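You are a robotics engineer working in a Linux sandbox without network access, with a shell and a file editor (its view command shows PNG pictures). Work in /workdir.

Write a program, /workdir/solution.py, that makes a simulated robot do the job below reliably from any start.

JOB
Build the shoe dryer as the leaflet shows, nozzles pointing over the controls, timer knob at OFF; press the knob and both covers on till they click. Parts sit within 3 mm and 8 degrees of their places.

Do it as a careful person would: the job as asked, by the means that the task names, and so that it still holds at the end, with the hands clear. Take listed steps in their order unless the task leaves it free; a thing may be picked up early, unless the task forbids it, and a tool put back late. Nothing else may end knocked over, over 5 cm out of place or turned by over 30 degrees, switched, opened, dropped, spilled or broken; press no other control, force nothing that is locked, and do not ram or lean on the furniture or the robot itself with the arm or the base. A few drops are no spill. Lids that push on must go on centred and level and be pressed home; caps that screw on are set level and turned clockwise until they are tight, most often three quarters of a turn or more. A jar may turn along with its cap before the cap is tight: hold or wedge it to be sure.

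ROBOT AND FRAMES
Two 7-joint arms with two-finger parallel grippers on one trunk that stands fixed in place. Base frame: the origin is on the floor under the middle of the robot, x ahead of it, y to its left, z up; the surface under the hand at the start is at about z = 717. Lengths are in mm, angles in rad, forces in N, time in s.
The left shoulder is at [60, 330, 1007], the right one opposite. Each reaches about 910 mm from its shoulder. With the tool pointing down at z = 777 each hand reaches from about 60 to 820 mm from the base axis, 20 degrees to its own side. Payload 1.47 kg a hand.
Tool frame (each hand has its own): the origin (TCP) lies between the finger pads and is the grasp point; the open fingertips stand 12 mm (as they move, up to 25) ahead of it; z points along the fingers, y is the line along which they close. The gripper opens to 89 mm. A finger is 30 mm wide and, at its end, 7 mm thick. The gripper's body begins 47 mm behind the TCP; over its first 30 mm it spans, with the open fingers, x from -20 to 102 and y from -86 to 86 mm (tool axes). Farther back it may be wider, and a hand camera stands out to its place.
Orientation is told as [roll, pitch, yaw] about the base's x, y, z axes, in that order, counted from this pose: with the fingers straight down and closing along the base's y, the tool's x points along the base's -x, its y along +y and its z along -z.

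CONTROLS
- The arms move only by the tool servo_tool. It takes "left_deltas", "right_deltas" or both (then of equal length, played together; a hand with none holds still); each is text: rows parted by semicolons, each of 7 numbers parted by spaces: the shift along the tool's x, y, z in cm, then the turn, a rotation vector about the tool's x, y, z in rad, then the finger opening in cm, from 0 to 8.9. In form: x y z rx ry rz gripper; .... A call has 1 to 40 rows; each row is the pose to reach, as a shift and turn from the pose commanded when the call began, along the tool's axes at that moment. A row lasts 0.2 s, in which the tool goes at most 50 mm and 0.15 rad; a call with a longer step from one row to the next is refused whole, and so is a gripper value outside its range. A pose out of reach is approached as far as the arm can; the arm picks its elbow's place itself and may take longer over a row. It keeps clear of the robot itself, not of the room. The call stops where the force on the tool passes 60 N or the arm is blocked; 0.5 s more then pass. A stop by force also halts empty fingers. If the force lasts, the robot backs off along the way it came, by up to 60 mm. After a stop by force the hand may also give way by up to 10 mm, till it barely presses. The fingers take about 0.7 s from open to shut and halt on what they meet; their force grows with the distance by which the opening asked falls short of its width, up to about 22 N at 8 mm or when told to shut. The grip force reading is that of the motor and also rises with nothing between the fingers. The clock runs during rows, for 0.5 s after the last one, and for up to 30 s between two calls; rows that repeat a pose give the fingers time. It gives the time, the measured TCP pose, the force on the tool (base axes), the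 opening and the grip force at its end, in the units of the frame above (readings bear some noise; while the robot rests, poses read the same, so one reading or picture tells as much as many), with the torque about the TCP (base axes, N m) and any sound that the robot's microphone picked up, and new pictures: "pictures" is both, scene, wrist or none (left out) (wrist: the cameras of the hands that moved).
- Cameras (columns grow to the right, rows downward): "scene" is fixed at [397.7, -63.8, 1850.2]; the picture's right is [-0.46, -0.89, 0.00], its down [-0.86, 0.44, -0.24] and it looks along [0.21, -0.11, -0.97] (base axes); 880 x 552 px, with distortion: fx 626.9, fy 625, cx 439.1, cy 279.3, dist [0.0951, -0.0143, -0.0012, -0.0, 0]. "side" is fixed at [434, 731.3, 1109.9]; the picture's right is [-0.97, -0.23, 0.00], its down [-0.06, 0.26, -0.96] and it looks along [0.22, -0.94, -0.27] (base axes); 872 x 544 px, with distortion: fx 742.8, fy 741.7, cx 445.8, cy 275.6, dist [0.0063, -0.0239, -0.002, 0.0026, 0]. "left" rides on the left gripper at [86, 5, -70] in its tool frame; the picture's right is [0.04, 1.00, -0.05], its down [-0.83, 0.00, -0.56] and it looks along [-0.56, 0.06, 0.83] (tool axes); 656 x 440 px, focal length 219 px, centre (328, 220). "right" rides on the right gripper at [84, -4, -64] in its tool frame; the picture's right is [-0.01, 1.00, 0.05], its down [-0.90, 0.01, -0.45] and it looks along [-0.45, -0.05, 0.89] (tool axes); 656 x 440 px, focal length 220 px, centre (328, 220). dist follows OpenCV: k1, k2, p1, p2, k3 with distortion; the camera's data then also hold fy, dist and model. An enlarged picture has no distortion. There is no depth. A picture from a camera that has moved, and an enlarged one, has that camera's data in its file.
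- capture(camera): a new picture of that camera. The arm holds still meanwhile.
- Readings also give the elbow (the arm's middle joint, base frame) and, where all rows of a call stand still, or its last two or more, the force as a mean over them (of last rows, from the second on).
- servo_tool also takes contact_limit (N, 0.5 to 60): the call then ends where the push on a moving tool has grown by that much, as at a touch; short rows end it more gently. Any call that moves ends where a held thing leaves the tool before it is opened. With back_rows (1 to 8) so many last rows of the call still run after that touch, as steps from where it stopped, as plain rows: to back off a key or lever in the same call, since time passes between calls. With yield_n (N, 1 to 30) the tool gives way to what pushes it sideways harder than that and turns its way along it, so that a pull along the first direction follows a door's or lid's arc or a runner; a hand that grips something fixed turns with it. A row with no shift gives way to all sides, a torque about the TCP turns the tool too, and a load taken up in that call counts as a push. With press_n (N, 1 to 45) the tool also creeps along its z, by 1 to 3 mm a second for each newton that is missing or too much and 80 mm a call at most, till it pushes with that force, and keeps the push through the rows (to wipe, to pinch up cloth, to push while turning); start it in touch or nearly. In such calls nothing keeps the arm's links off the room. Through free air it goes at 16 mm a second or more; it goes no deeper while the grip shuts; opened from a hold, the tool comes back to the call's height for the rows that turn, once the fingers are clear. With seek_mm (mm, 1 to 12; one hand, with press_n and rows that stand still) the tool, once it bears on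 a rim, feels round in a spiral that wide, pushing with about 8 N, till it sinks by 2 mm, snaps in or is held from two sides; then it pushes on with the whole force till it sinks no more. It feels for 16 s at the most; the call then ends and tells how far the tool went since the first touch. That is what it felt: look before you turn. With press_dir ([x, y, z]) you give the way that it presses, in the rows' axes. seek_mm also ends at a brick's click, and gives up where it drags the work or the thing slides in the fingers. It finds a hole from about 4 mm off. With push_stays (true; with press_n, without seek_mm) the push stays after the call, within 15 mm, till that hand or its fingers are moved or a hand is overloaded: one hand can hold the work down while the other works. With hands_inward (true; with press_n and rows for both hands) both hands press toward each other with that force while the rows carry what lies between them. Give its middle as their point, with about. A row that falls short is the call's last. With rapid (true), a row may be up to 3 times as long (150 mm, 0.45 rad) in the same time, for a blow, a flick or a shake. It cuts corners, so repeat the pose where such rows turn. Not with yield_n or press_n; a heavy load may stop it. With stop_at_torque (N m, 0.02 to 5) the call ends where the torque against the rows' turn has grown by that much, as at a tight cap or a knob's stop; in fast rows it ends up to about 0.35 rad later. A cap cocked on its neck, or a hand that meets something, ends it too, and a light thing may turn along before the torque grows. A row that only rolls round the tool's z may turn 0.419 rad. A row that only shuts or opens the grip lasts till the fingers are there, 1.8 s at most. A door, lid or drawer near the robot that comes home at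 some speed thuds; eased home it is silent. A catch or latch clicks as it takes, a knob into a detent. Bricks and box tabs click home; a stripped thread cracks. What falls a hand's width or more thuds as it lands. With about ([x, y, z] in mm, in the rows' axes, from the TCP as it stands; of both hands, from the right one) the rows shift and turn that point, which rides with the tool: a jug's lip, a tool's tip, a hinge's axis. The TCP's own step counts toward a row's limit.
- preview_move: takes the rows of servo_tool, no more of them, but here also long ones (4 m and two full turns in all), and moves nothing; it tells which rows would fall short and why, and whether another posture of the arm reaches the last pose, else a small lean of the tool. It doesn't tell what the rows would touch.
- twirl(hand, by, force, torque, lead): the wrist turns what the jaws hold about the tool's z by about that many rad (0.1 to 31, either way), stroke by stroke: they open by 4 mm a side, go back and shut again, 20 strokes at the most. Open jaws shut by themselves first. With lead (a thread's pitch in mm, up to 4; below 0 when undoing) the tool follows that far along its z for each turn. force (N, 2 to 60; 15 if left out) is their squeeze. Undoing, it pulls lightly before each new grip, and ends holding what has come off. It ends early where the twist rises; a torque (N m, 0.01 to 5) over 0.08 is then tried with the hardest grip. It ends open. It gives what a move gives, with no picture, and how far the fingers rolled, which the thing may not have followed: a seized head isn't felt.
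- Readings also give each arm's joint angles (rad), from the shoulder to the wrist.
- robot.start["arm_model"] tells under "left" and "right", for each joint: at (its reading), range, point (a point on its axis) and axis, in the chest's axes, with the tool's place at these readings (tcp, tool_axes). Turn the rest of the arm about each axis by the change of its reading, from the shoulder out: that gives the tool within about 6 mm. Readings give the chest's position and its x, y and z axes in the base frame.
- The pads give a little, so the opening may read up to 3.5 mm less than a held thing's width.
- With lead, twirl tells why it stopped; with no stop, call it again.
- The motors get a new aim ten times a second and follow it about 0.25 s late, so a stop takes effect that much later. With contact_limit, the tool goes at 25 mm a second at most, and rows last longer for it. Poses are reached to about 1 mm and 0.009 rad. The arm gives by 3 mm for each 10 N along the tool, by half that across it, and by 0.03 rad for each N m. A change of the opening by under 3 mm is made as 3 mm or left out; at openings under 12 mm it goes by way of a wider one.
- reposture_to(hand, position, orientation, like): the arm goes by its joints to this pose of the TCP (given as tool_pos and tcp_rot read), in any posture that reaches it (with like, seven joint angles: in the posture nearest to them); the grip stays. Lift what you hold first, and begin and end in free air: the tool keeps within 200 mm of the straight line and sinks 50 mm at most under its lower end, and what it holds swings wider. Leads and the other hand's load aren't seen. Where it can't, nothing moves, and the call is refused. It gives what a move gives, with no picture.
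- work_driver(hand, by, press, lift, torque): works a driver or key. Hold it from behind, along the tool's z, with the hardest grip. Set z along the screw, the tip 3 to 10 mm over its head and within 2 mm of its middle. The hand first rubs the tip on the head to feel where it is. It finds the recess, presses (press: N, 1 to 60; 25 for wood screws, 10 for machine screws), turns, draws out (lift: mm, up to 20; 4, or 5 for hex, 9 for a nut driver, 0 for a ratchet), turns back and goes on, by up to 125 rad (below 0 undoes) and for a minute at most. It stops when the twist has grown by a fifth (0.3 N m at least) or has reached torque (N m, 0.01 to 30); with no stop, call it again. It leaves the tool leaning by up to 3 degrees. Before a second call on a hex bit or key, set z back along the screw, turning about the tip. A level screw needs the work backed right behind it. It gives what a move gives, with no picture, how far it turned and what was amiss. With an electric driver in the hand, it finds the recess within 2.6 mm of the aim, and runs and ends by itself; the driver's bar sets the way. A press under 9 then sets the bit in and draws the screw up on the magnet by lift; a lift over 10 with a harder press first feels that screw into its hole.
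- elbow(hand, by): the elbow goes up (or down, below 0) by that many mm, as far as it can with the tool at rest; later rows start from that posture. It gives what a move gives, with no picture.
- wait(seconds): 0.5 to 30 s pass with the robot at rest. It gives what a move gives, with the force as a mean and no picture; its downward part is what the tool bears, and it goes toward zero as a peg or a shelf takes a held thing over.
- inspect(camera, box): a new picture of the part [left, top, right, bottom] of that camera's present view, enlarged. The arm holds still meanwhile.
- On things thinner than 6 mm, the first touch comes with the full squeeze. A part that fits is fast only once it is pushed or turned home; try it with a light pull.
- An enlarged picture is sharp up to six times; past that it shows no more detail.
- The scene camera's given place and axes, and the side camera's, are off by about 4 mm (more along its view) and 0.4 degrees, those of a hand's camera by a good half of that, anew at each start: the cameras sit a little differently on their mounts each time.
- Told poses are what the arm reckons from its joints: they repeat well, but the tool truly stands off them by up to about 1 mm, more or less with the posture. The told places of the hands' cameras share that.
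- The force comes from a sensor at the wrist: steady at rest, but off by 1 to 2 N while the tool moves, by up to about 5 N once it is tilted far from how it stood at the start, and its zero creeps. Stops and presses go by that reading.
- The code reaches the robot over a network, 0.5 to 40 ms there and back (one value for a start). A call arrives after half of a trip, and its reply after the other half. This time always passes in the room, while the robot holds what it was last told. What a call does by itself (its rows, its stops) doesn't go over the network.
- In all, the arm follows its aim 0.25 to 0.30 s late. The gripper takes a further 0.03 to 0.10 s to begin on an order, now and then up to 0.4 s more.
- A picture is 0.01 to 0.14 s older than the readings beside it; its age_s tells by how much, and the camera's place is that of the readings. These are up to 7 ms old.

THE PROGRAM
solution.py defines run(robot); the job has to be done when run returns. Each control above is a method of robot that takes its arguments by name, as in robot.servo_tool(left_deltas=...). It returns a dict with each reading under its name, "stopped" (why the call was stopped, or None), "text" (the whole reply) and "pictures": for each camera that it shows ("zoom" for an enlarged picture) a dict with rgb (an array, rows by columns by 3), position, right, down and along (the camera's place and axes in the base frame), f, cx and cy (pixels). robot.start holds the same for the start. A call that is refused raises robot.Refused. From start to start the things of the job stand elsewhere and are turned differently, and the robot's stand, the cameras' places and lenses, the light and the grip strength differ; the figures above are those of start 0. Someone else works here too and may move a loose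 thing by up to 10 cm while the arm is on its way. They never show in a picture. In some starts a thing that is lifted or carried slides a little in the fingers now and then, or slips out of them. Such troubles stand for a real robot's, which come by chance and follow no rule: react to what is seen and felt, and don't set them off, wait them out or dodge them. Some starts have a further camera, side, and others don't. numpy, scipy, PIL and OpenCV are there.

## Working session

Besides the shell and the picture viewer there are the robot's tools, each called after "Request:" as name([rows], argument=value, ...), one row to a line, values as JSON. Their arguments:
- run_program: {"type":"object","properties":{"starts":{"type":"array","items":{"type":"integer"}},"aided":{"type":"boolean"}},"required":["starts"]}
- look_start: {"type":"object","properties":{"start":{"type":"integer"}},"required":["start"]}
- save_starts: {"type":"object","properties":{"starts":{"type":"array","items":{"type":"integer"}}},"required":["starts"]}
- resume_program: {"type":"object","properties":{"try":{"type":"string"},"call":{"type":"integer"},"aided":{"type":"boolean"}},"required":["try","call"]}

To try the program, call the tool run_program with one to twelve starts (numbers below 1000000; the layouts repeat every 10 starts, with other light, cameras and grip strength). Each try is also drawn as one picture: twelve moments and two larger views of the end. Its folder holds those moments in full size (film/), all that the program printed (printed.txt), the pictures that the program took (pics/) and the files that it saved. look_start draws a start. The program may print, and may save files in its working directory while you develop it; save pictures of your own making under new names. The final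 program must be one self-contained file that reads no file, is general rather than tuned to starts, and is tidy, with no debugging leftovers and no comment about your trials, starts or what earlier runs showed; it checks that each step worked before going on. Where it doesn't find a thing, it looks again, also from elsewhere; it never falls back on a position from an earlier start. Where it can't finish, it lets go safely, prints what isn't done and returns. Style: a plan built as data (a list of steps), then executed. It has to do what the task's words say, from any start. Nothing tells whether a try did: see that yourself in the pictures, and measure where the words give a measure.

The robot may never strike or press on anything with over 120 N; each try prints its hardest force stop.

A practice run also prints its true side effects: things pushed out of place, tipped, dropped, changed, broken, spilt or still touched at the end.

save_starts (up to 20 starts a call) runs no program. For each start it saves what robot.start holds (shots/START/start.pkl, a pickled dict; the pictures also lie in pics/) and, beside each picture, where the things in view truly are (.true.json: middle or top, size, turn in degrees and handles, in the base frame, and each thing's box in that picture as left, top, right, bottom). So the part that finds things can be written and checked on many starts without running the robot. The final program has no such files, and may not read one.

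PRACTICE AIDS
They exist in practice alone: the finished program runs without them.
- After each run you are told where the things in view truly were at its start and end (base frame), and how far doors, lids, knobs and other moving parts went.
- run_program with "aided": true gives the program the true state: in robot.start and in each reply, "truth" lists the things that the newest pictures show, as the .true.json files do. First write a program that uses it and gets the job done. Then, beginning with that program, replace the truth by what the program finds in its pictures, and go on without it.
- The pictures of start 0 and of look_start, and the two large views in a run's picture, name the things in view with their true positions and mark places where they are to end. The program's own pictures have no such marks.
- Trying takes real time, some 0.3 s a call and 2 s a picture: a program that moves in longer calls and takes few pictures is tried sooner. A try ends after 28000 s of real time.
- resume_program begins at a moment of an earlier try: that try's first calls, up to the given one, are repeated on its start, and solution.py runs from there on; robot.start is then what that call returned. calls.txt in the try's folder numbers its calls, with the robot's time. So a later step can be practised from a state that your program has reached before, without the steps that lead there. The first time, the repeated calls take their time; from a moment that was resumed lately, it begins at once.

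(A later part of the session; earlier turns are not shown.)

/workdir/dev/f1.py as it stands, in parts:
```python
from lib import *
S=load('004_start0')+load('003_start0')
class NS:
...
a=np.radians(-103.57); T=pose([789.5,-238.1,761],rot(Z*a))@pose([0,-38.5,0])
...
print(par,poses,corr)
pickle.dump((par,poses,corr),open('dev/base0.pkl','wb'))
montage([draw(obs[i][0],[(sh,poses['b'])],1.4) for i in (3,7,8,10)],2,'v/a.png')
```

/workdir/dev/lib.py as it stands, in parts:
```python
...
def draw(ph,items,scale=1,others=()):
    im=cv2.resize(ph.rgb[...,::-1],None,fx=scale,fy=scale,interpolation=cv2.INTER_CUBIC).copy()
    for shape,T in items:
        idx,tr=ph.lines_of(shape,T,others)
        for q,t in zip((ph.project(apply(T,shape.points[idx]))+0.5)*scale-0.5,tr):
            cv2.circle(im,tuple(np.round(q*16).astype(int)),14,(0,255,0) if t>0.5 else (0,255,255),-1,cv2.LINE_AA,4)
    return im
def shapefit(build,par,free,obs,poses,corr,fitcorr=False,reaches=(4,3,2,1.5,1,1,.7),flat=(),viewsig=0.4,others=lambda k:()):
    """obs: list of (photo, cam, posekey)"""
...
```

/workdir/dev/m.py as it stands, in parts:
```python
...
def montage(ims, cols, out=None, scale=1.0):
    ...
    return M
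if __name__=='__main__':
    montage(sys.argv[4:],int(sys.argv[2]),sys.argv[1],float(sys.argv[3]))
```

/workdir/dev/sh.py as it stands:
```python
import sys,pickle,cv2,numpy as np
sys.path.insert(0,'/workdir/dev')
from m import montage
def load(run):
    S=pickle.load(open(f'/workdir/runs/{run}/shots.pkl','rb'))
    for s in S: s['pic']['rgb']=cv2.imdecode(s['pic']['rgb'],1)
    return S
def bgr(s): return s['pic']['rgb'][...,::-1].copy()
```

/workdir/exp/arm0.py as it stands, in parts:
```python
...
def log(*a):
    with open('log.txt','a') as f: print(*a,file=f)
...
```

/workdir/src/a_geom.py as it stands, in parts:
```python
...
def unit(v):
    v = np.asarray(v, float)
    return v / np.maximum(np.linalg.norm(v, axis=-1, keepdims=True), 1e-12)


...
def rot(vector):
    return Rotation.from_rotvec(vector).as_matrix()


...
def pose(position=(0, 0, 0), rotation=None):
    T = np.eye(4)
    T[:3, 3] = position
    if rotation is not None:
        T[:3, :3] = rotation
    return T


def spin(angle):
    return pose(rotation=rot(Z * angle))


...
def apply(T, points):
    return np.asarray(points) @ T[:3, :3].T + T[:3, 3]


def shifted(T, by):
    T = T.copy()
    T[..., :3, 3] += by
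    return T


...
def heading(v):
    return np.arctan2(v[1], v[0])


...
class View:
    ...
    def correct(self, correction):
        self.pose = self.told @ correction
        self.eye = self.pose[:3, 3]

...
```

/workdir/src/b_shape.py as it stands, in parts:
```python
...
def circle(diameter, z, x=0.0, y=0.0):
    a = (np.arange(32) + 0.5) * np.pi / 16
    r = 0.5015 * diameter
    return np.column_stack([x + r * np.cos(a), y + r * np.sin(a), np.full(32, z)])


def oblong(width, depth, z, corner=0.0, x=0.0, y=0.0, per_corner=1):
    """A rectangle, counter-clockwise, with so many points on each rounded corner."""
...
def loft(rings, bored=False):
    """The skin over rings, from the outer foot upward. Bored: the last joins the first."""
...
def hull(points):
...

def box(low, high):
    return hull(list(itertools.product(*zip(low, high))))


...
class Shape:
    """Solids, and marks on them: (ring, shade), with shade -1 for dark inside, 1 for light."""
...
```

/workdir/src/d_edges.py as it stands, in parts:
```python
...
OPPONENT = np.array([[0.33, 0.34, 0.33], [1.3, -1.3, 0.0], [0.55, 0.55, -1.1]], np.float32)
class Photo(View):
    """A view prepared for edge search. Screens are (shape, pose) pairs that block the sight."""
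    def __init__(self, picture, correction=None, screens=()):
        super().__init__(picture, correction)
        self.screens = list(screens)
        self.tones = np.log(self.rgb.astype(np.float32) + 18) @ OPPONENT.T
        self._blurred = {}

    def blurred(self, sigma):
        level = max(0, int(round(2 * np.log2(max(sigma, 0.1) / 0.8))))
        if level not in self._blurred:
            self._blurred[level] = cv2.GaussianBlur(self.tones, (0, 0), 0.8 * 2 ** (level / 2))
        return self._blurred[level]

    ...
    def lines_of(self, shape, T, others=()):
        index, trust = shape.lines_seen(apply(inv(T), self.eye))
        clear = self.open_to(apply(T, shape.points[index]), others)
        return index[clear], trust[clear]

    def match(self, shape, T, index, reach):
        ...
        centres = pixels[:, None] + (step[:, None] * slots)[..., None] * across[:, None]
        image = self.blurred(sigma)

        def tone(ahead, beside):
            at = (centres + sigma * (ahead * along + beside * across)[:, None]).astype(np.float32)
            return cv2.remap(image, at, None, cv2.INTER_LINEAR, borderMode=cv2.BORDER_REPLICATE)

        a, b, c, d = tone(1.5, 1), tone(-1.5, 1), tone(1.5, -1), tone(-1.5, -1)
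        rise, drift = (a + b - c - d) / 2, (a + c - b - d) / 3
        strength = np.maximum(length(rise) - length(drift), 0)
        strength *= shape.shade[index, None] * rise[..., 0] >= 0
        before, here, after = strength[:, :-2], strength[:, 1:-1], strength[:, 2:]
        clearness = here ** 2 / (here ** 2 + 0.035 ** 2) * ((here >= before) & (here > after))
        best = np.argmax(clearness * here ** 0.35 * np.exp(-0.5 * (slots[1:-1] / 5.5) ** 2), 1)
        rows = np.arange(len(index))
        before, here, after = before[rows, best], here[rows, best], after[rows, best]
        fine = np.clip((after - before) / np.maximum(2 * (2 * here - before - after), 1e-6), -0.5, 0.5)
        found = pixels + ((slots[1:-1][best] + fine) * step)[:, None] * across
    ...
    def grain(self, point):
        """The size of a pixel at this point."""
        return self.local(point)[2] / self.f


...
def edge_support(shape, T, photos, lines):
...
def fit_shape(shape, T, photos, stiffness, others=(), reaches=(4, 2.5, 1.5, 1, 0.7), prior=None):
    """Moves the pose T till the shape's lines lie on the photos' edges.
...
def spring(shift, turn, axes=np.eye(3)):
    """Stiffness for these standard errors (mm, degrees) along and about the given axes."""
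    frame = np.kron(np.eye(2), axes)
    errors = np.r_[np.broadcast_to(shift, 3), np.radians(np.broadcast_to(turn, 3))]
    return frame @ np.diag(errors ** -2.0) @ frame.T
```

View /workdir/v/a.png

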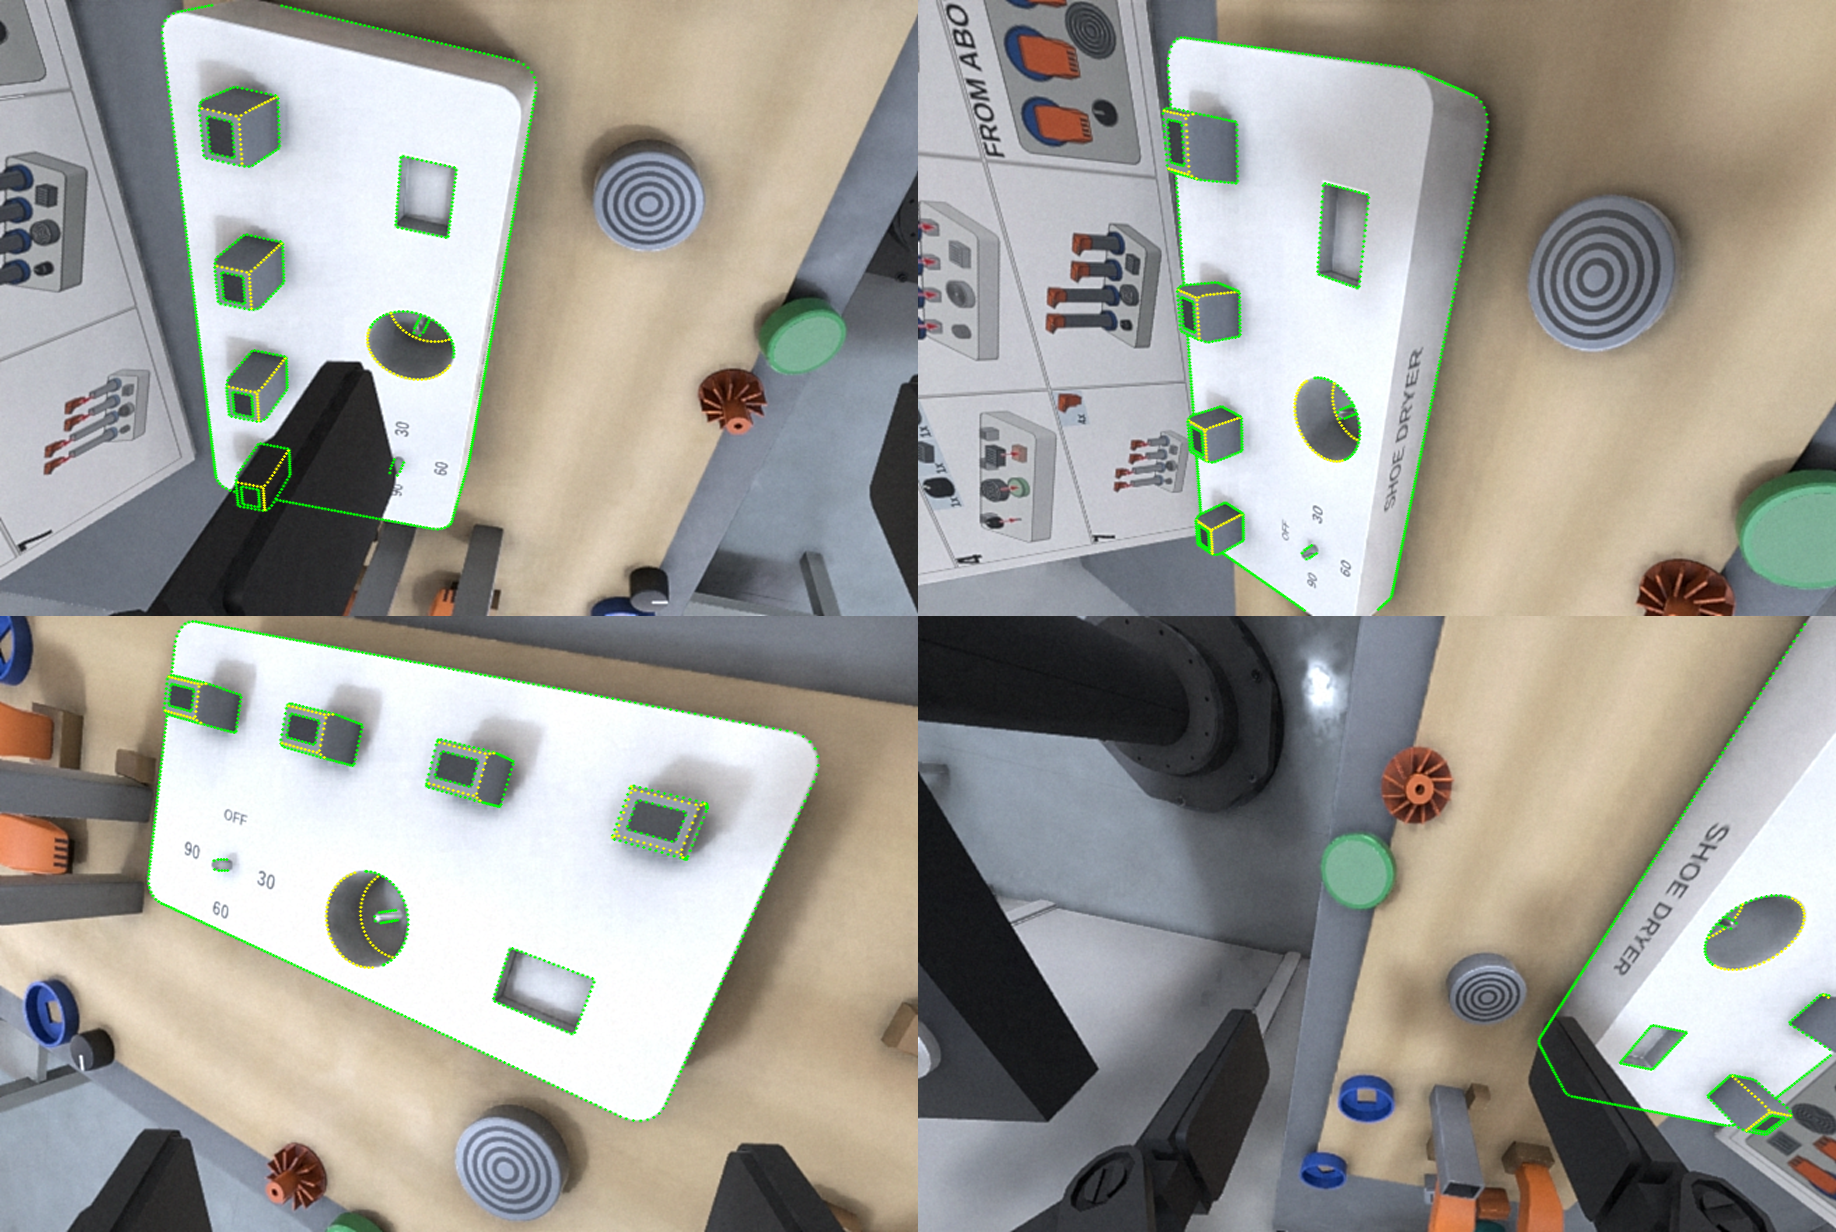

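```bash
cd /workdir; python3 - <<'E'
s=open('src/d_edges.py').read()
s=s.replace("""        self.tones = np.log(self.rgb.astype(np.float32) + 18) @ OPPONENT.T
""","")
s=s.replace("cv2.GaussianBlur(self.tones, (0, 0), 0.8 * 2 ** (level / 2))","cv2.GaussianBlur(self.rgb.astype(np.float32), (0, 0), 0.8 * 2 ** (level / 2))")
s=s.replace("""        rise, drift = (a + b - c - d) / 2, (a + c - b - d) / 3
""","""        level = (a + d).mean(1, keepdims=True) / 2 + 18
        rise, drift = (a + b - c - d) / (2 * level) @ OPPONENT.T, (a + c - b - d) / (3 * level) @ OPPONENT.T
""")
open('src/d_edges.py','w').write(s)
E
sed -i "s/^montage.*//" dev/f1.py; python3 dev/f1.py | tail -5
cat >> dev/lib.py <<'E'
class NS:
    def __init__(s,d): s.__dict__=dict(d)
def tip(o): return 12-42.04+np.sqrt(55**2-(o/2-8.985)**2)
def fingers(o):
    h,t=o/2,tip(o); B=[box((-22,-51,-150),(22,51,-46))]
    for s in (1,-1):
        for x,y0,y1,z0,z1 in [(16,-.3,7,-39,.5),(9,6,14,-39,-7),(17,1,18,-51,-38),(11,10,42,-75,-45),(17,-10,18,-75,-48)]:
            B.append(box((-x,min(s*(h+y0),s*(h+y1)),t+z0),(x,max(s*(h+y0),s*(h+y1)),t+z1)))
    return Shape(B,spacing=0)
def ph(s): return Photo(s['pic'],screens=[(fingers(s['opening']),s['tool'])])
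E
cat > dev/f2.py <<'E'
from lib import *
S=load('004_start0'); S5=load('005_start0')
_,_,corr=pickle.load(open('dev/base0.pkl','rb')); corr['side']=np.zeros(6)
def cup(p):
    p=NS(p); o=lambda w,d,z: oblong(w,d,z,.05,per_corner=8)
    return [loft([circle(p.D,0),circle(p.D,p.H),circle(p.d,p.H),circle(p.d,p.f),o(p.w,p.dd,p.f),o(p.w,p.dd,p.c),o(p.w+3,p.dd+3,0)],True)],[]
def tube(p):
    p=NS(p); o=lambda w,d,z,r: oblong(w,d,z,r,per_corner=3)
    return [loft([o(p.W,p.D,0,p.r),o(p.W,p.D,p.H,p.r),o(p.w,p.d,p.H,.05),o(p.w,p.d,0,.05)],True)],[]
def knob(p):
    p=NS(p)
    return [loft([circle(p.D,0),circle(p.D,p.h),circle(p.D2,p.H-p.c),circle(p.D3,p.H)])],[(oblong(p.mw,p.ml,p.H+p.mz,0,0,p.my),1)]
def filt(p):
    p=NS(p)
    return [loft([circle(41,0),circle(43.5,2),circle(43.5,p.z),circle(p.D,p.z),circle(p.D,p.H-p.c),circle(p.D2,p.H)])],[(circle(p.m,p.H),1)]
def cover(p):
    p=NS(p)
    return [loft([circle(p.D,0),circle(p.D,p.H-p.c),circle(p.D2,p.H)])],[(circle(p.a+k*p.s+e*p.w,p.H+.1),-e) for k in range(4) for e in (-1,1)]
def lid(p):
    p=NS(p); o=lambda w,d,z,r: oblong(w,d,z,r,per_corner=3)
    return [loft([o(p.W,p.D,0,p.r),o(p.W,p.D,p.H-p.c,p.r),o(p.W-2*p.c,p.D-2*p.c,p.H,.5)])],[(oblong(p.mw,p.ml,p.H+.1,0,k*p.s),-1) for k in range(-2,3)]
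def cedar(p):
    p=NS(p); o=lambda e,z,r: oblong(p.W-2*e,p.D-2*e,z,r,per_corner=3)
    return [loft([o(p.b,0,.3),o(0,p.bz,p.r),o(0,p.H-p.c,p.r),o(p.c,p.H,.3)])],[]
def fan(p):
    p=NS(p)
    bl=[loft([apply(spin(k*2*np.pi/N),oblong(p.r1-8,p.t,z,0,(p.r1+8)/2,p.by)) for z in (p.h,p.bh)]) for k in range(N)]
    return [loft([circle(p.D,0),circle(p.D,p.h),circle(p.d,p.h),circle(p.d,p.H),circle(p.b,p.H),circle(p.b,0)],True)]+bl,[]
def P(x,y,z,a): return pose([x,y,z],rot(Z*np.radians(a)))
N=12
J=[('cup',cup,dict(D=53.6,H=12.5,d=48,f=4,w=24,dd=18,c=2),{'cup':P(595,102,725,103),'cup2':P(496,-424,725,-91)}),
('tube',tube,dict(W=29,D=23,H=135,r=1.5,w=26,d=20),{'tube':P(700,6,725,81)}),
('stube',tube,dict(W=29,D=23,H=77,r=1.5,w=26,d=20),{'stube':P(573,-422,725,-13)}),
('knob',knob,dict(D=30.8,h=11,D2=29.5,H=19,c=1.5,D3=27,mw=2.4,ml=11,mz=.3,my=7.5),{'knob':P(576,50,725,167)}),
('filt',filt,dict(D=48.4,z=3,H=14,c=1.2,D2=46,m=40),{'filt':pose([497,-197,729],rot(np.array([-.23,-.97,0])*np.radians(14)))@pose([0,0,-7])}),
('cover',cover,dict(D=54.8,H=17.3,c=1.2,D2=52.5,a=11,s=11,w=2.4),{'cover':P(588,-288,725,0)}),
('lid',lid,dict(W=41,D=29.5,H=17,r=1.5,c=1,mw=2.4,ml=19,s=6.2),{'lid':P(583,-584,725,4)}),
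('cedar',cedar,dict(W=35,D=23,H=22,r=1.5,c=1.5,b=1.5,bz=2),{'cedar':P(642,-604,725,-1)}),
('fan',fan,dict(D=41,h=2,d=13.6,H=26,b=5.6,r1=20,t=1.2,by=0,bh=12),{'fan':P(532,-148,725,60)}),
]
ims=[]
for name,b,par,poses in J:
    if len(sys.argv)>1 and name not in sys.argv: continue
    obs=[(ph(s),s['cam'],s['tag']) for s in S if s['tag'] in poses]
    sh=Shape(*b(par))
    for o in obs: o[0].correct(pose(corr[o[1]][:3],rot(corr[o[1]][3:]/100)))
    if name in('knob','fan'):
        poses[name]=max([fit_shape(sh,poses[name]@spin(a),[o[0] for o in obs],spring(3,(.1,.1,20))) for a in np.radians([-30,-20,-10,0,10,20,30])],key=lambda f:f.support).pose
    par,poses,_,sh=shapefit(b,par,list(par),obs,poses,corr,flat=[k for k in poses if k!='filt'],reaches=(2.5,2,1.5,1,1,.7,.5),viewsig=.25)
    print(name,par,[(T[:3,3],np.degrees(heading(T[:,0])).round(1)) for T in poses.values()])
    sc=[edge_support(sh,poses[k],[o],[o.lines_of(sh,poses[k])])[0] for o,c,k in obs]; print(np.array(sc))
    for i in np.argsort([o[0].grain(poses[o[2]][:3,3])-s for o,s in zip(obs,sc)])[[0,2]]:
        ims.append(draw(obs[i][0],[(sh,poses[obs[i][2]])],.7)[:,76:384])
montage(ims,6,'v/a.png')
E
time python3 dev/f2.py
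```

```text
median |r| 0.061 off rms [0.23 0.17 0.09 0.03 0.05 0.04]
{'W': 289.15, 'D': 144.49, 'H': 42.41, 'R': 11.71, 'c': 0.26, 'wd': 44.39, 'wy': -36.59, 'wz': 30.22, 'sp': 71.35, 'sw': 23.26, 'sd': 17.42, 'sy': 35.84, 'sh': 24.14, 'ch': 3.47, 'cw': 1.38, 'kd': 5.62, 'kx': -86.72, 'ky': -36.51, 'kh': 9.93, 'pd': 5.06, 'ph': -10.04, 'mw': 15.27, 'md': 9.44, 'qw': 35.71, 'qd': 24.06, 'qx': 86.6, 'qy': -36.55} {'b': array([[  -0.23,    0.97,    0.  ,  743.44],
       [  -0.97,   -0.23,   -0.  , -226.92],
       [  -0.  ,   -0.  ,    1.  ,  771.16],
       [   0.  ,    0.  ,    0.  ,    1.  ]])} {'left': array([-0.54, -1.23,  2.81,  0.19,  0.1 , -0.47]), 'right': array([ 1.96,  1.46,  2.59, -0.05,  0.03,  0.12])}
median |r| 0.034 off rms [0.15 0.15 0.12 0.02 0.03 0.01]
cup {'D': 53.93, 'H': 12.52, 'd': 48.88, 'f': 2.89, 'w': 24.02, 'dd': 18.25, 'c': 2.85} [(array([595.36, 101.96, 725.5 ]), np.float64(103.5)), (array([ 495.22, -423.78,  725.57]), np.float64(-90.6))]
[0.89 0.9  0.94 0.96 0.96 0.9  0.91 0.96 0.95 0.97 0.93 0.98 0.93 0.58 0.91 0.95]
median |r| 0.064 off rms [0.22 0.16 0.13 0.03 0.05 0.02]
tube {'W': 28.9, 'D': 23.04, 'H': 134.38, 'r': 2.67, 'w': 24.02, 'd': 18.07} [(array([699.29,   6.1 , 725.76]), np.float64(80.9))]
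[0.93 0.93 0.93 0.92 0.95 0.94 0.95 0.84]
median |r| 0.052 off rms [0.13 0.07 0.09 0.02 0.02 0.01]
stube {'W': 28.83, 'D': 22.98, 'H': 76.54, 'r': 2.57, 'w': 28.84, 'd': 18.24} [(array([ 572.17, -421.13,  725.84]), np.float64(-12.5))]
[0.88 0.88 0.91 0.88 0.88 0.91 0.64 0.88 0.83]
median |r| 0.039 off rms [0.15 0.11 0.08 0.02 0.03 0.01]
knob {'D': 30.53, 'h': 10.86, 'D2': 28.91, 'H': 17.29, 'c': 0.88, 'D3': 27.45, 'mw': 2.68, 'ml': 11.66, 'mz': 0.41, 'my': 7.73} [(array([575.9 ,  48.89, 725.51]), np.float64(94.2))]
[0.95 0.94 0.96 0.   0.89 0.88 0.95 0.97 0.97]
median |r| 0.028 off rms [0.26 0.15 0.1  0.03 0.04 0.01]
filt {'D': 48.09, 'z': 2.54, 'H': 14.43, 'c': 1.18, 'D2': 45.74, 'm': 40.46} [(array([ 498.4 , -197.45,  722.19]), np.float64(0.2))]
[0.97 0.94 0.97 0.96 0.97 0.96 0.96 0.97 0.97 0.92 0.97 0.96]
median |r| 0.033 off rms [0.26 0.17 0.09 0.03 0.04 0.02]
cover {'D': 54.86, 'H': 17.4, 'c': 1.09, 'D2': 53.31, 'a': 11.54, 's': 10.58, 'w': 2.64} [(array([ 587.93, -287.25,  725.4 ]), np.float64(1.9))]
[0.97 0.97 0.97 0.95 0.96 0.97 0.98 0.96 0.95 0.97 0.97 0.96 0.96 0.97]
median |r| 0.031 off rms [0.07 0.04 0.02 0.01 0.01 0.  ]
lid {'W': 41.33, 'D': 29.76, 'H': 17.01, 'r': 0.5, 'c': 0.55, 'mw': 2.38, 'ml': 19.35, 's': 6.75} [(array([ 581.18, -581.89,  725.77]), np.float64(3.0))]
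[0.14 0.91 0.95 0.96 0.92]
median |r| 0.030 off rms [0.07 0.07 0.03 0.01 0.01 0.01]
cedar {'W': 34.53, 'D': 22.98, 'H': 22.23, 'r': 0.31, 'c': 1.74, 'b': 0.71, 'bz': 1.87} [(array([ 640.89, -603.35,  725.78]), np.float64(-1.0))]
[0.93 0.99 0.16 0.99 0.99]
median |r| 0.045 off rms [0.29 0.16 0.13 0.03 0.05 0.01]
fan {'D': 40.45, 'h': 1.92, 'd': 13.57, 'H': 26.0, 'b': 5.12, 'r1': 19.21, 't': 1.1, 'by': 3.84, 'bh': 12.46} [(array([ 531.4 , -147.81,  725.41]), np.float64(60.1))]
[0.85 0.85 0.85 0.83 0.84 0.84 0.86 0.83 0.84 0.83 0.84 0.84 0.83]
real	0m9.920s
user	0m16.508s
sys	0m0.300s
```

View /workdir/v/a.png

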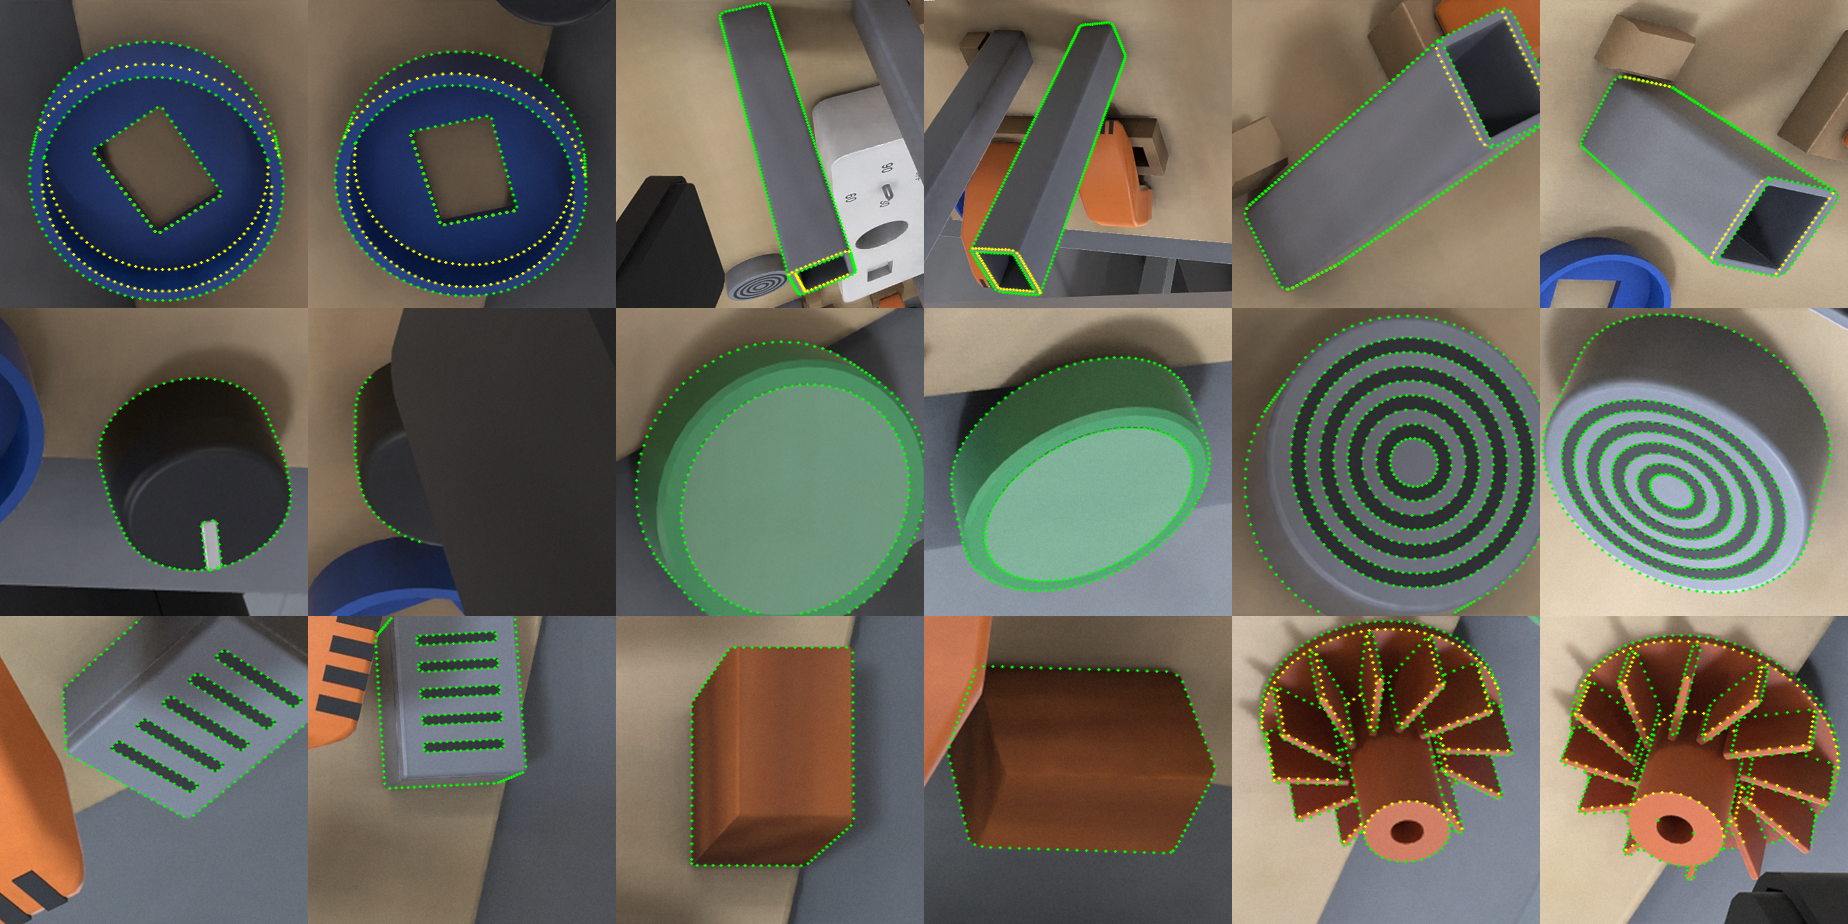

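```bash
cd /workdir; cat > dev/f3.py <<'E'
from lib import *
S=load('004_start0'); S5=load('005_start0')
_,_,corr=pickle.load(open('dev/base0.pkl','rb')); corr['side']=np.zeros(6)
BALL=unit([v for v in itertools.product((-1,0,1),repeat=3) if any(v)])
def noz(p):
    p=NS(p)
    def rd(*pts): return hull(np.vstack([[s*x,y,z]+p.r*BALL for x,y,z in pts for s in (1,-1)]))
    plug=loft([oblong(23.3-2*p.pc,17.4-2*p.pc,0),oblong(23.3,17.4,p.pz),oblong(23.3,17.4,p.z0)])
    A=(p.ax,-p.ay,p.z0),(p.ax,p.ay,p.z0)
    B=(p.ax,-p.ay,p.bf),(p.ax,p.ay,p.bb)
    C=(p.cx,p.cy,p.cz),(p.dx,p.dy,p.dz)
    E=(p.ex,p.ey,p.ez),(p.fx,p.fy,p.fz),(p.gx,p.gy,p.gz)
    M=pose([0,p.my,p.mz],rot(X*p.ma/10))
    return [plug,rd(*A,*B),rd(*B,*C,*E)],[(apply(M,oblong(p.mw,p.ml,0,0,(k-1.5)*p.ms)),-1) for k in range(4)]
par=dict(r=2,pc=1.4,pz=3.5,ax=12.4,ay=9.5,z0=17,bf=35,bb=42,cx=17.5,cy=-10,cz=64,dx=15,dy=-22,dz=50,ex=16.5,ey=-40,ez=72.5,fx=16.5,fy=-41,fz=64,gx=12.5,gy=-48.5,gz=68,my=-46,mz=72.6,ma=5,mw=4,ml=8,ms=7.2)
def P(x,y,z,a,t=0): return pose([x,y,z],rot(Z*np.radians(a))@rot(X*np.radians(t)))@pose([0,19.5,-37.5])
poses={'noz_a':P(807,86,763,167),'noz_b':P(734,101,739,-12,52),'noz_c':P(578,-516,763,-13),'noz_d':P(662,-536,763,-13)}
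obs=[(ph(s),s['cam'],s['tag']) for s in S if s['tag'] in poses]
p=json.load(open('runs/002_start0/pics/005_zoom.json')); p['rgb']=cv2.imread('runs/002_start0/pics/005_zoom.png')[...,::-1]
if __name__=='__main__':
  par,poses,_,sh=shapefit(noz,par,[k for k in par if k not in('r','ay','ax')],obs,poses,corr,reaches=(5,4,4,3,3,2.5,2,1.5,1,1,.7),viewsig=.25)
  for k in 'ab':
    o=Photo(p); f=max([fit_shape(sh,shifted(poses['noz_'+k],[dx,0,dz]),[o],spring((10,2,10),.5),reaches=(6,4,3,2,1)) for dx in (-6,0,6) for dz in (-6,0,6)],key=lambda f:f.support); poses['s'+k]=f.pose; obs.append((o,'side','s'+k))
  par,poses,_,sh=shapefit(noz,par,list(par),obs,poses,corr,reaches=(3,2,1.5,1,1,.7,.5),viewsig=.25)
  print(par,[(apply(T,sh.middle),np.degrees(heading(T[:,0])).round(1)) for T in poses.values()],np.ptp(sh.vertices,axis=0))
  sc=[edge_support(sh,poses[k],[o],[o.lines_of(sh,poses[k])])[0] for o,c,k in obs]; print(np.array(sc))
  ims=[draw(obs[i][0],[(sh,poses[obs[i][2]])],1)[:,108:548] for i in (6,8,9,12,13,22)]
  im=draw(obs[-1][0],[(sh,poses['sa']),(sh,poses['sb'])],1.5)
  ims+=[im[80:520,230:670],im[300:740,590:1030]]
  montage(ims,4,'v/a.png')
E
time python3 dev/f3.py
```

```text
median |r| 0.092 off rms [0.18 0.08 0.07 0.01 0.03 0.01]
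median |r| 0.080 off rms [0.17 0.1  0.09 0.02 0.03 0.01]
{'r': 1.97, 'pc': 1.49, 'pz': 3.06, 'ax': 12.19, 'ay': 9.22, 'z0': 17.62, 'bf': 35.94, 'bb': 40.94, 'cx': 17.32, 'cy': -12.99, 'cz': 63.43, 'dx': 15.11, 'dy': -15.66, 'dz': 45.92, 'ex': 13.77, 'ey': -35.88, 'ez': 71.48, 'fx': 17.31, 'fy': -34.53, 'fz': 66.02, 'gx': 12.07, 'gy': -46.41, 'gz': 74.4, 'my': -44.21, 'mz': 75.23, 'ma': -0.02, 'mw': 3.15, 'ml': 8.23, 'ms': 5.78} [(array([806.92,  85.41, 764.04]), np.float64(167.0)), (array([734.03, 100.88, 739.98]), np.float64(-12.0)), (array([ 577.39, -515.13,  763.48]), np.float64(-13.0)), (array([ 661.86, -534.76,  763.39]), np.float64(-13.2)), (array([807.56,  81.2 , 761.36]), np.float64(166.7)), (array([730.8 , 103.78, 741.38]), np.float64(-11.8))] [38.58 59.57 76.37]
[0.44 0.47 0.6  0.82 0.65 0.84 0.7  0.81 0.71 0.83 0.71 0.79 0.63 0.77 0.76 0.72 0.82 0.86 0.84 0.76 0.83 0.8  0.84 0.76 0.62 0.86]
real	0m8.757s
user	0m10.568s
sys	0m0.554s
```

View /workdir/v/a.png

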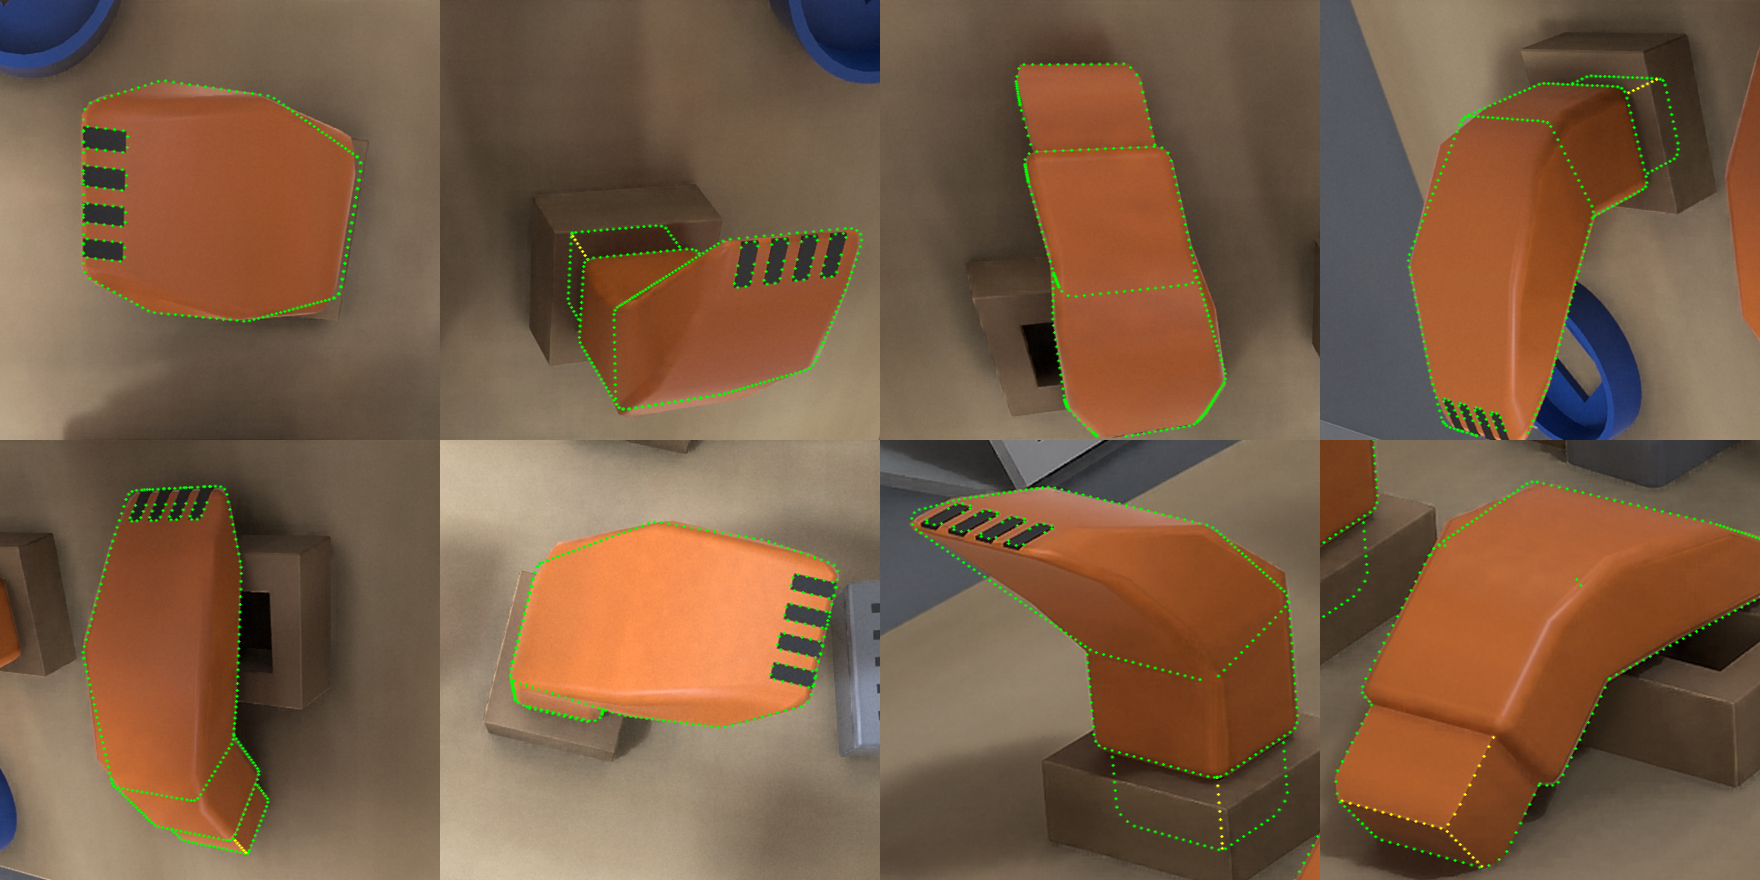

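```bash
cd /workdir; python3 - <<'E'
s=open('src/b_shape.py').read()
s=s.replace('''def box(low, high):''','''def topped(rings, points):
    """A loft whose last ring carries the hull of itself and these points."""
    n = len(rings[-1])
    lower, lower_faces = loft(rings)
    upper, upper_faces = hull(np.vstack([rings[-1], points]))
    shared = len(lower) - n
    faces = [lower_faces[lower_faces.min(1) < shared], upper_faces[upper_faces.max(1) >= n] + shared]
    return np.vstack([lower[:shared], upper]), np.vstack(faces)


def box(low, high):''')
open('src/b_shape.py','w').write(s)
E
cat > dev/f3.py <<'E'
from lib import *
S=load('004_start0'); S5=load('005_start0')
_,_,corr=pickle.load(open('dev/base0.pkl','rb')); corr['side']=np.zeros(6)
BALL=unit([v for v in itertools.product((-1,0,1),repeat=3) if any(v)])
def noz(p):
    p=NS(p)
    def rd(*pts): return np.vstack([[s*x,y,z]+p.r*BALL for x,y,z in pts for s in (1,-1)])
    o=lambda w,d,z,r: oblong(w,d,z,r,per_corner=3)
    rings=[o(p.pw-2*p.pc,p.pd-2*p.pc,0,.05),o(p.pw,p.pd,p.pz,.05),o(p.pw,p.pd,p.z0,.05),o(p.W-3,p.D-3,p.z0,1),o(p.W,p.D,p.z0+p.e,p.R),o(p.W,p.D,p.bf,p.R)]
    M=pose([0,p.my,p.mz],rot(X*p.ma/10))
    return [topped(rings,rd((p.kx,p.ky,p.kz),(p.cx,p.cy,p.cz),(p.ex,p.ey,p.ez),(p.fx,p.fy,p.fz),(p.gx,p.gy,p.gz)))],[(apply(M,oblong(p.mw,p.ml,0,0,(k-1.5)*p.ms)),-1) for k in range(4)]
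par=dict(r=2,pw=23.3,pd=17.4,pc=1.4,pz=3.5,W=28.8,D=23,R=2.5,e=1.5,z0=15.5,bf=36,kx=13,ky=8,kz=46,cx=17.3,cy=-12,cz=63.4,ex=15,ey=-33,ez=72,fx=17.3,fy=-34.5,fz=66,gx=12,gy=-47,gz=73,my=-44.5,mz=75.2,ma=0,mw=3.15,ml=8.2,ms=5.8)
def holder(p):
    p=NS(p); return [loft([oblong(p.W,p.D,0),oblong(p.W,p.D,p.H),oblong(p.w,p.d,p.H),oblong(p.w,p.d,0)],True)],[]
def peg(p):
    p=NS(p); return [loft([oblong(p.W,p.D,0),oblong(p.W,p.D,p.H-p.h),oblong(p.W-2*p.c,p.D-2*p.c,p.H)])],[]
def P(x,y,z,a,t=0): return pose([x,y,z],rot(Z*np.radians(a))@rot(X*np.radians(t)))@pose([0,19,-37.5])
def Q(x,y,z,a): return pose([x,y,z],rot(Z*np.radians(a)))
poses={'noz_a':P(807,86,763,167,1),'noz_b':P(734,101,739,-12,52),'noz_c':P(578,-516,763,-13,1),'noz_d':P(662,-536,763,-13,1)}
obs=[(ph(s),s['cam'],s['tag']) for s in S if s['tag'] in poses]
hp=dict(W=40,D=34,H=14,w=24.2,d=18.3); hs=Shape(*holder(hp))
oth=lambda k: [(hs,poses[k])] if k[-1]!='b' else []
p=json.load(open('runs/002_start0/pics/005_zoom.json')); p['rgb']=cv2.imread('runs/002_start0/pics/005_zoom.png')[...,::-1]
par,poses,_,sh=shapefit(noz,par,[k for k in par if k not in('r','W','D','pw','pd')],obs,poses,corr,reaches=(3,3,2.5,2,1.5,1,1,.7),viewsig=.25,others=oth)
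for k in 'ab':
    o=Photo(p); f=max([fit_shape(sh,shifted(poses['noz_'+k],[dx,0,dz]),[o],spring((10,2,10),.5),reaches=(6,4,3,2,1)) for dx in (-6,0,6) for dz in (-6,0,6)],key=lambda f:f.support); poses['s'+k]=f.pose; obs.append((o,'side','s'+k))
par,poses,_,sh=shapefit(noz,par,list(par),obs,poses,corr,reaches=(3,2,1.5,1,1,.7,.5),viewsig=.25,others=oth)
print(par,[(apply(T,sh.middle),T[:3,3],np.degrees(heading(T[:,0])).round(1),np.degrees(np.arccos(T[2,2])).round(1)) for T in poses.values()][:4],np.ptp(sh.vertices,axis=0))
sc=[edge_support(sh,poses[k],[o],[o.lines_of(sh,poses[k],oth(k))])[0] for o,c,k in obs]; print(np.array(sc))
ims=[draw(obs[i][0],[(sh,poses[obs[i][2]])],1)[:,108:548] for i in (6,8,9,12,13,22)]
im=draw(obs[-1][0],[(sh,poses['sa']),(sh,poses['sb'])],1.5)
ims+=[im[80:520,230:670],im[300:740,590:1030]]
montage(ims,4,'v/a.png',.8)
hposes={k:Q(*poses[k][:2,3],725.5,-13) for k in ('noz_a','noz_c','noz_d')}
hposes['noz_b']=hposes['noz_a']@pose([-86,0,0])
hp,hposes,_,hs=shapefit(holder,hp,list(hp),obs[:-2],hposes,corr,flat=list(hposes),reaches=(4,3,2,1.5,1,1,.7),viewsig=.25,others=lambda k:[(sh,poses[k])])
print(hp,[T[:3,3] for T in hposes.values()])
pp=dict(W=23,D=17.3,H=15,h=3.5,c=1.4); ob=[(ph(s),s['cam'],'p') for s in S if s['tag']=='stube']
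for o in ob: o[0].correct(pose(corr[o[1]][:3],rot(corr[o[1]][3:]/100)))
ps=Shape(*peg(pp)); f=max([fit_shape(ps,Q(x,y,725.5,a),[o[0] for o in ob],spring((9,9,.2),.5)) for x in (590,598,606) for y in (-416,-408,-400) for a in(-13,77)],key=lambda f:f.support); print(f.support)
print(shapefit(peg,pp,list(pp),ob,{'p':f.pose},corr,flat=['p'])[:2])
E
time python3 dev/f3.py
```

```text
median |r| 0.072 off rms [0.19 0.11 0.1  0.02 0.03 0.01]
median |r| 0.069 off rms [0.18 0.11 0.1  0.02 0.03 0.01]
{'r': 1.88, 'pw': 23.34, 'pd': 17.57, 'pc': 1.44, 'pz': 2.85, 'W': 28.91, 'D': 23.31, 'R': 3.46, 'e': 2.33, 'z0': 15.77, 'bf': 34.49, 'kx': 14.78, 'ky': 6.0, 'kz': 47.04, 'cx': 17.2, 'cy': -14.22, 'cz': 63.94, 'ex': 13.97, 'ey': -34.2, 'ez': 71.09, 'fx': 17.58, 'fy': -33.65, 'fz': 65.59, 'gx': 12.14, 'gy': -46.38, 'gz': 74.35, 'my': -44.06, 'mz': 75.19, 'ma': -0.12, 'mw': 3.15, 'ml': 8.17, 'ms': 5.78} [(array([806.87,  85.22, 763.9 ]), array([802.54,  66.6 , 726.19]), np.float64(167.0), np.float64(1.2)), (array([734.1 , 101.  , 740.09]), array([742.77, 141.5 , 731.62]), np.float64(-12.0), np.float64(52.8)), (array([ 577.45, -514.72,  763.76]), array([ 581.77, -495.96,  726.11]), np.float64(-13.1), np.float64(1.4)), (array([ 661.82, -534.39,  763.54]), array([ 666.06, -515.59,  725.91]), np.float64(-13.1), np.float64(1.5))] [38.92 59.92 76.23]
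[0.56 0.38 0.96 0.94 0.88 0.91 0.97 0.9  0.87 0.94 0.96 0.91 0.92 0.93 0.96 0.96 0.94 0.97 0.97 0.97 0.97 0.98 0.94 0.97 0.84 0.88]
median |r| 0.063 off rms [0.17 0.08 0.07 0.01 0.03 0.01]
{'W': 40.33, 'D': 34.19, 'H': 14.84, 'w': 24.1, 'd': 18.1} [array([802.58,  66.5 , 726.04]), array([ 581.64, -496.23,  725.6 ]), array([ 666.24, -515.95,  725.34]), array([718.16,  86.19, 726.06])]
0.4256307866988427
median |r| 0.034 off rms [0.11 0.07 0.06 0.02 0.02 0.01]
({'W': 22.0, 'D': 16.21, 'H': 13.5, 'h': 2.97, 'c': 1.42}, {'p': array([[   0.23,   -0.97,    0.  ,  600.29],
       [   0.97,    0.23,    0.  , -416.4 ],
       [  -0.  ,    0.  ,    1.  ,  725.42],
       [   0.  ,    0.  ,    0.  ,    1.  ]])})
real	0m10.916s
user	0m13.294s
sys	0m0.561s
```

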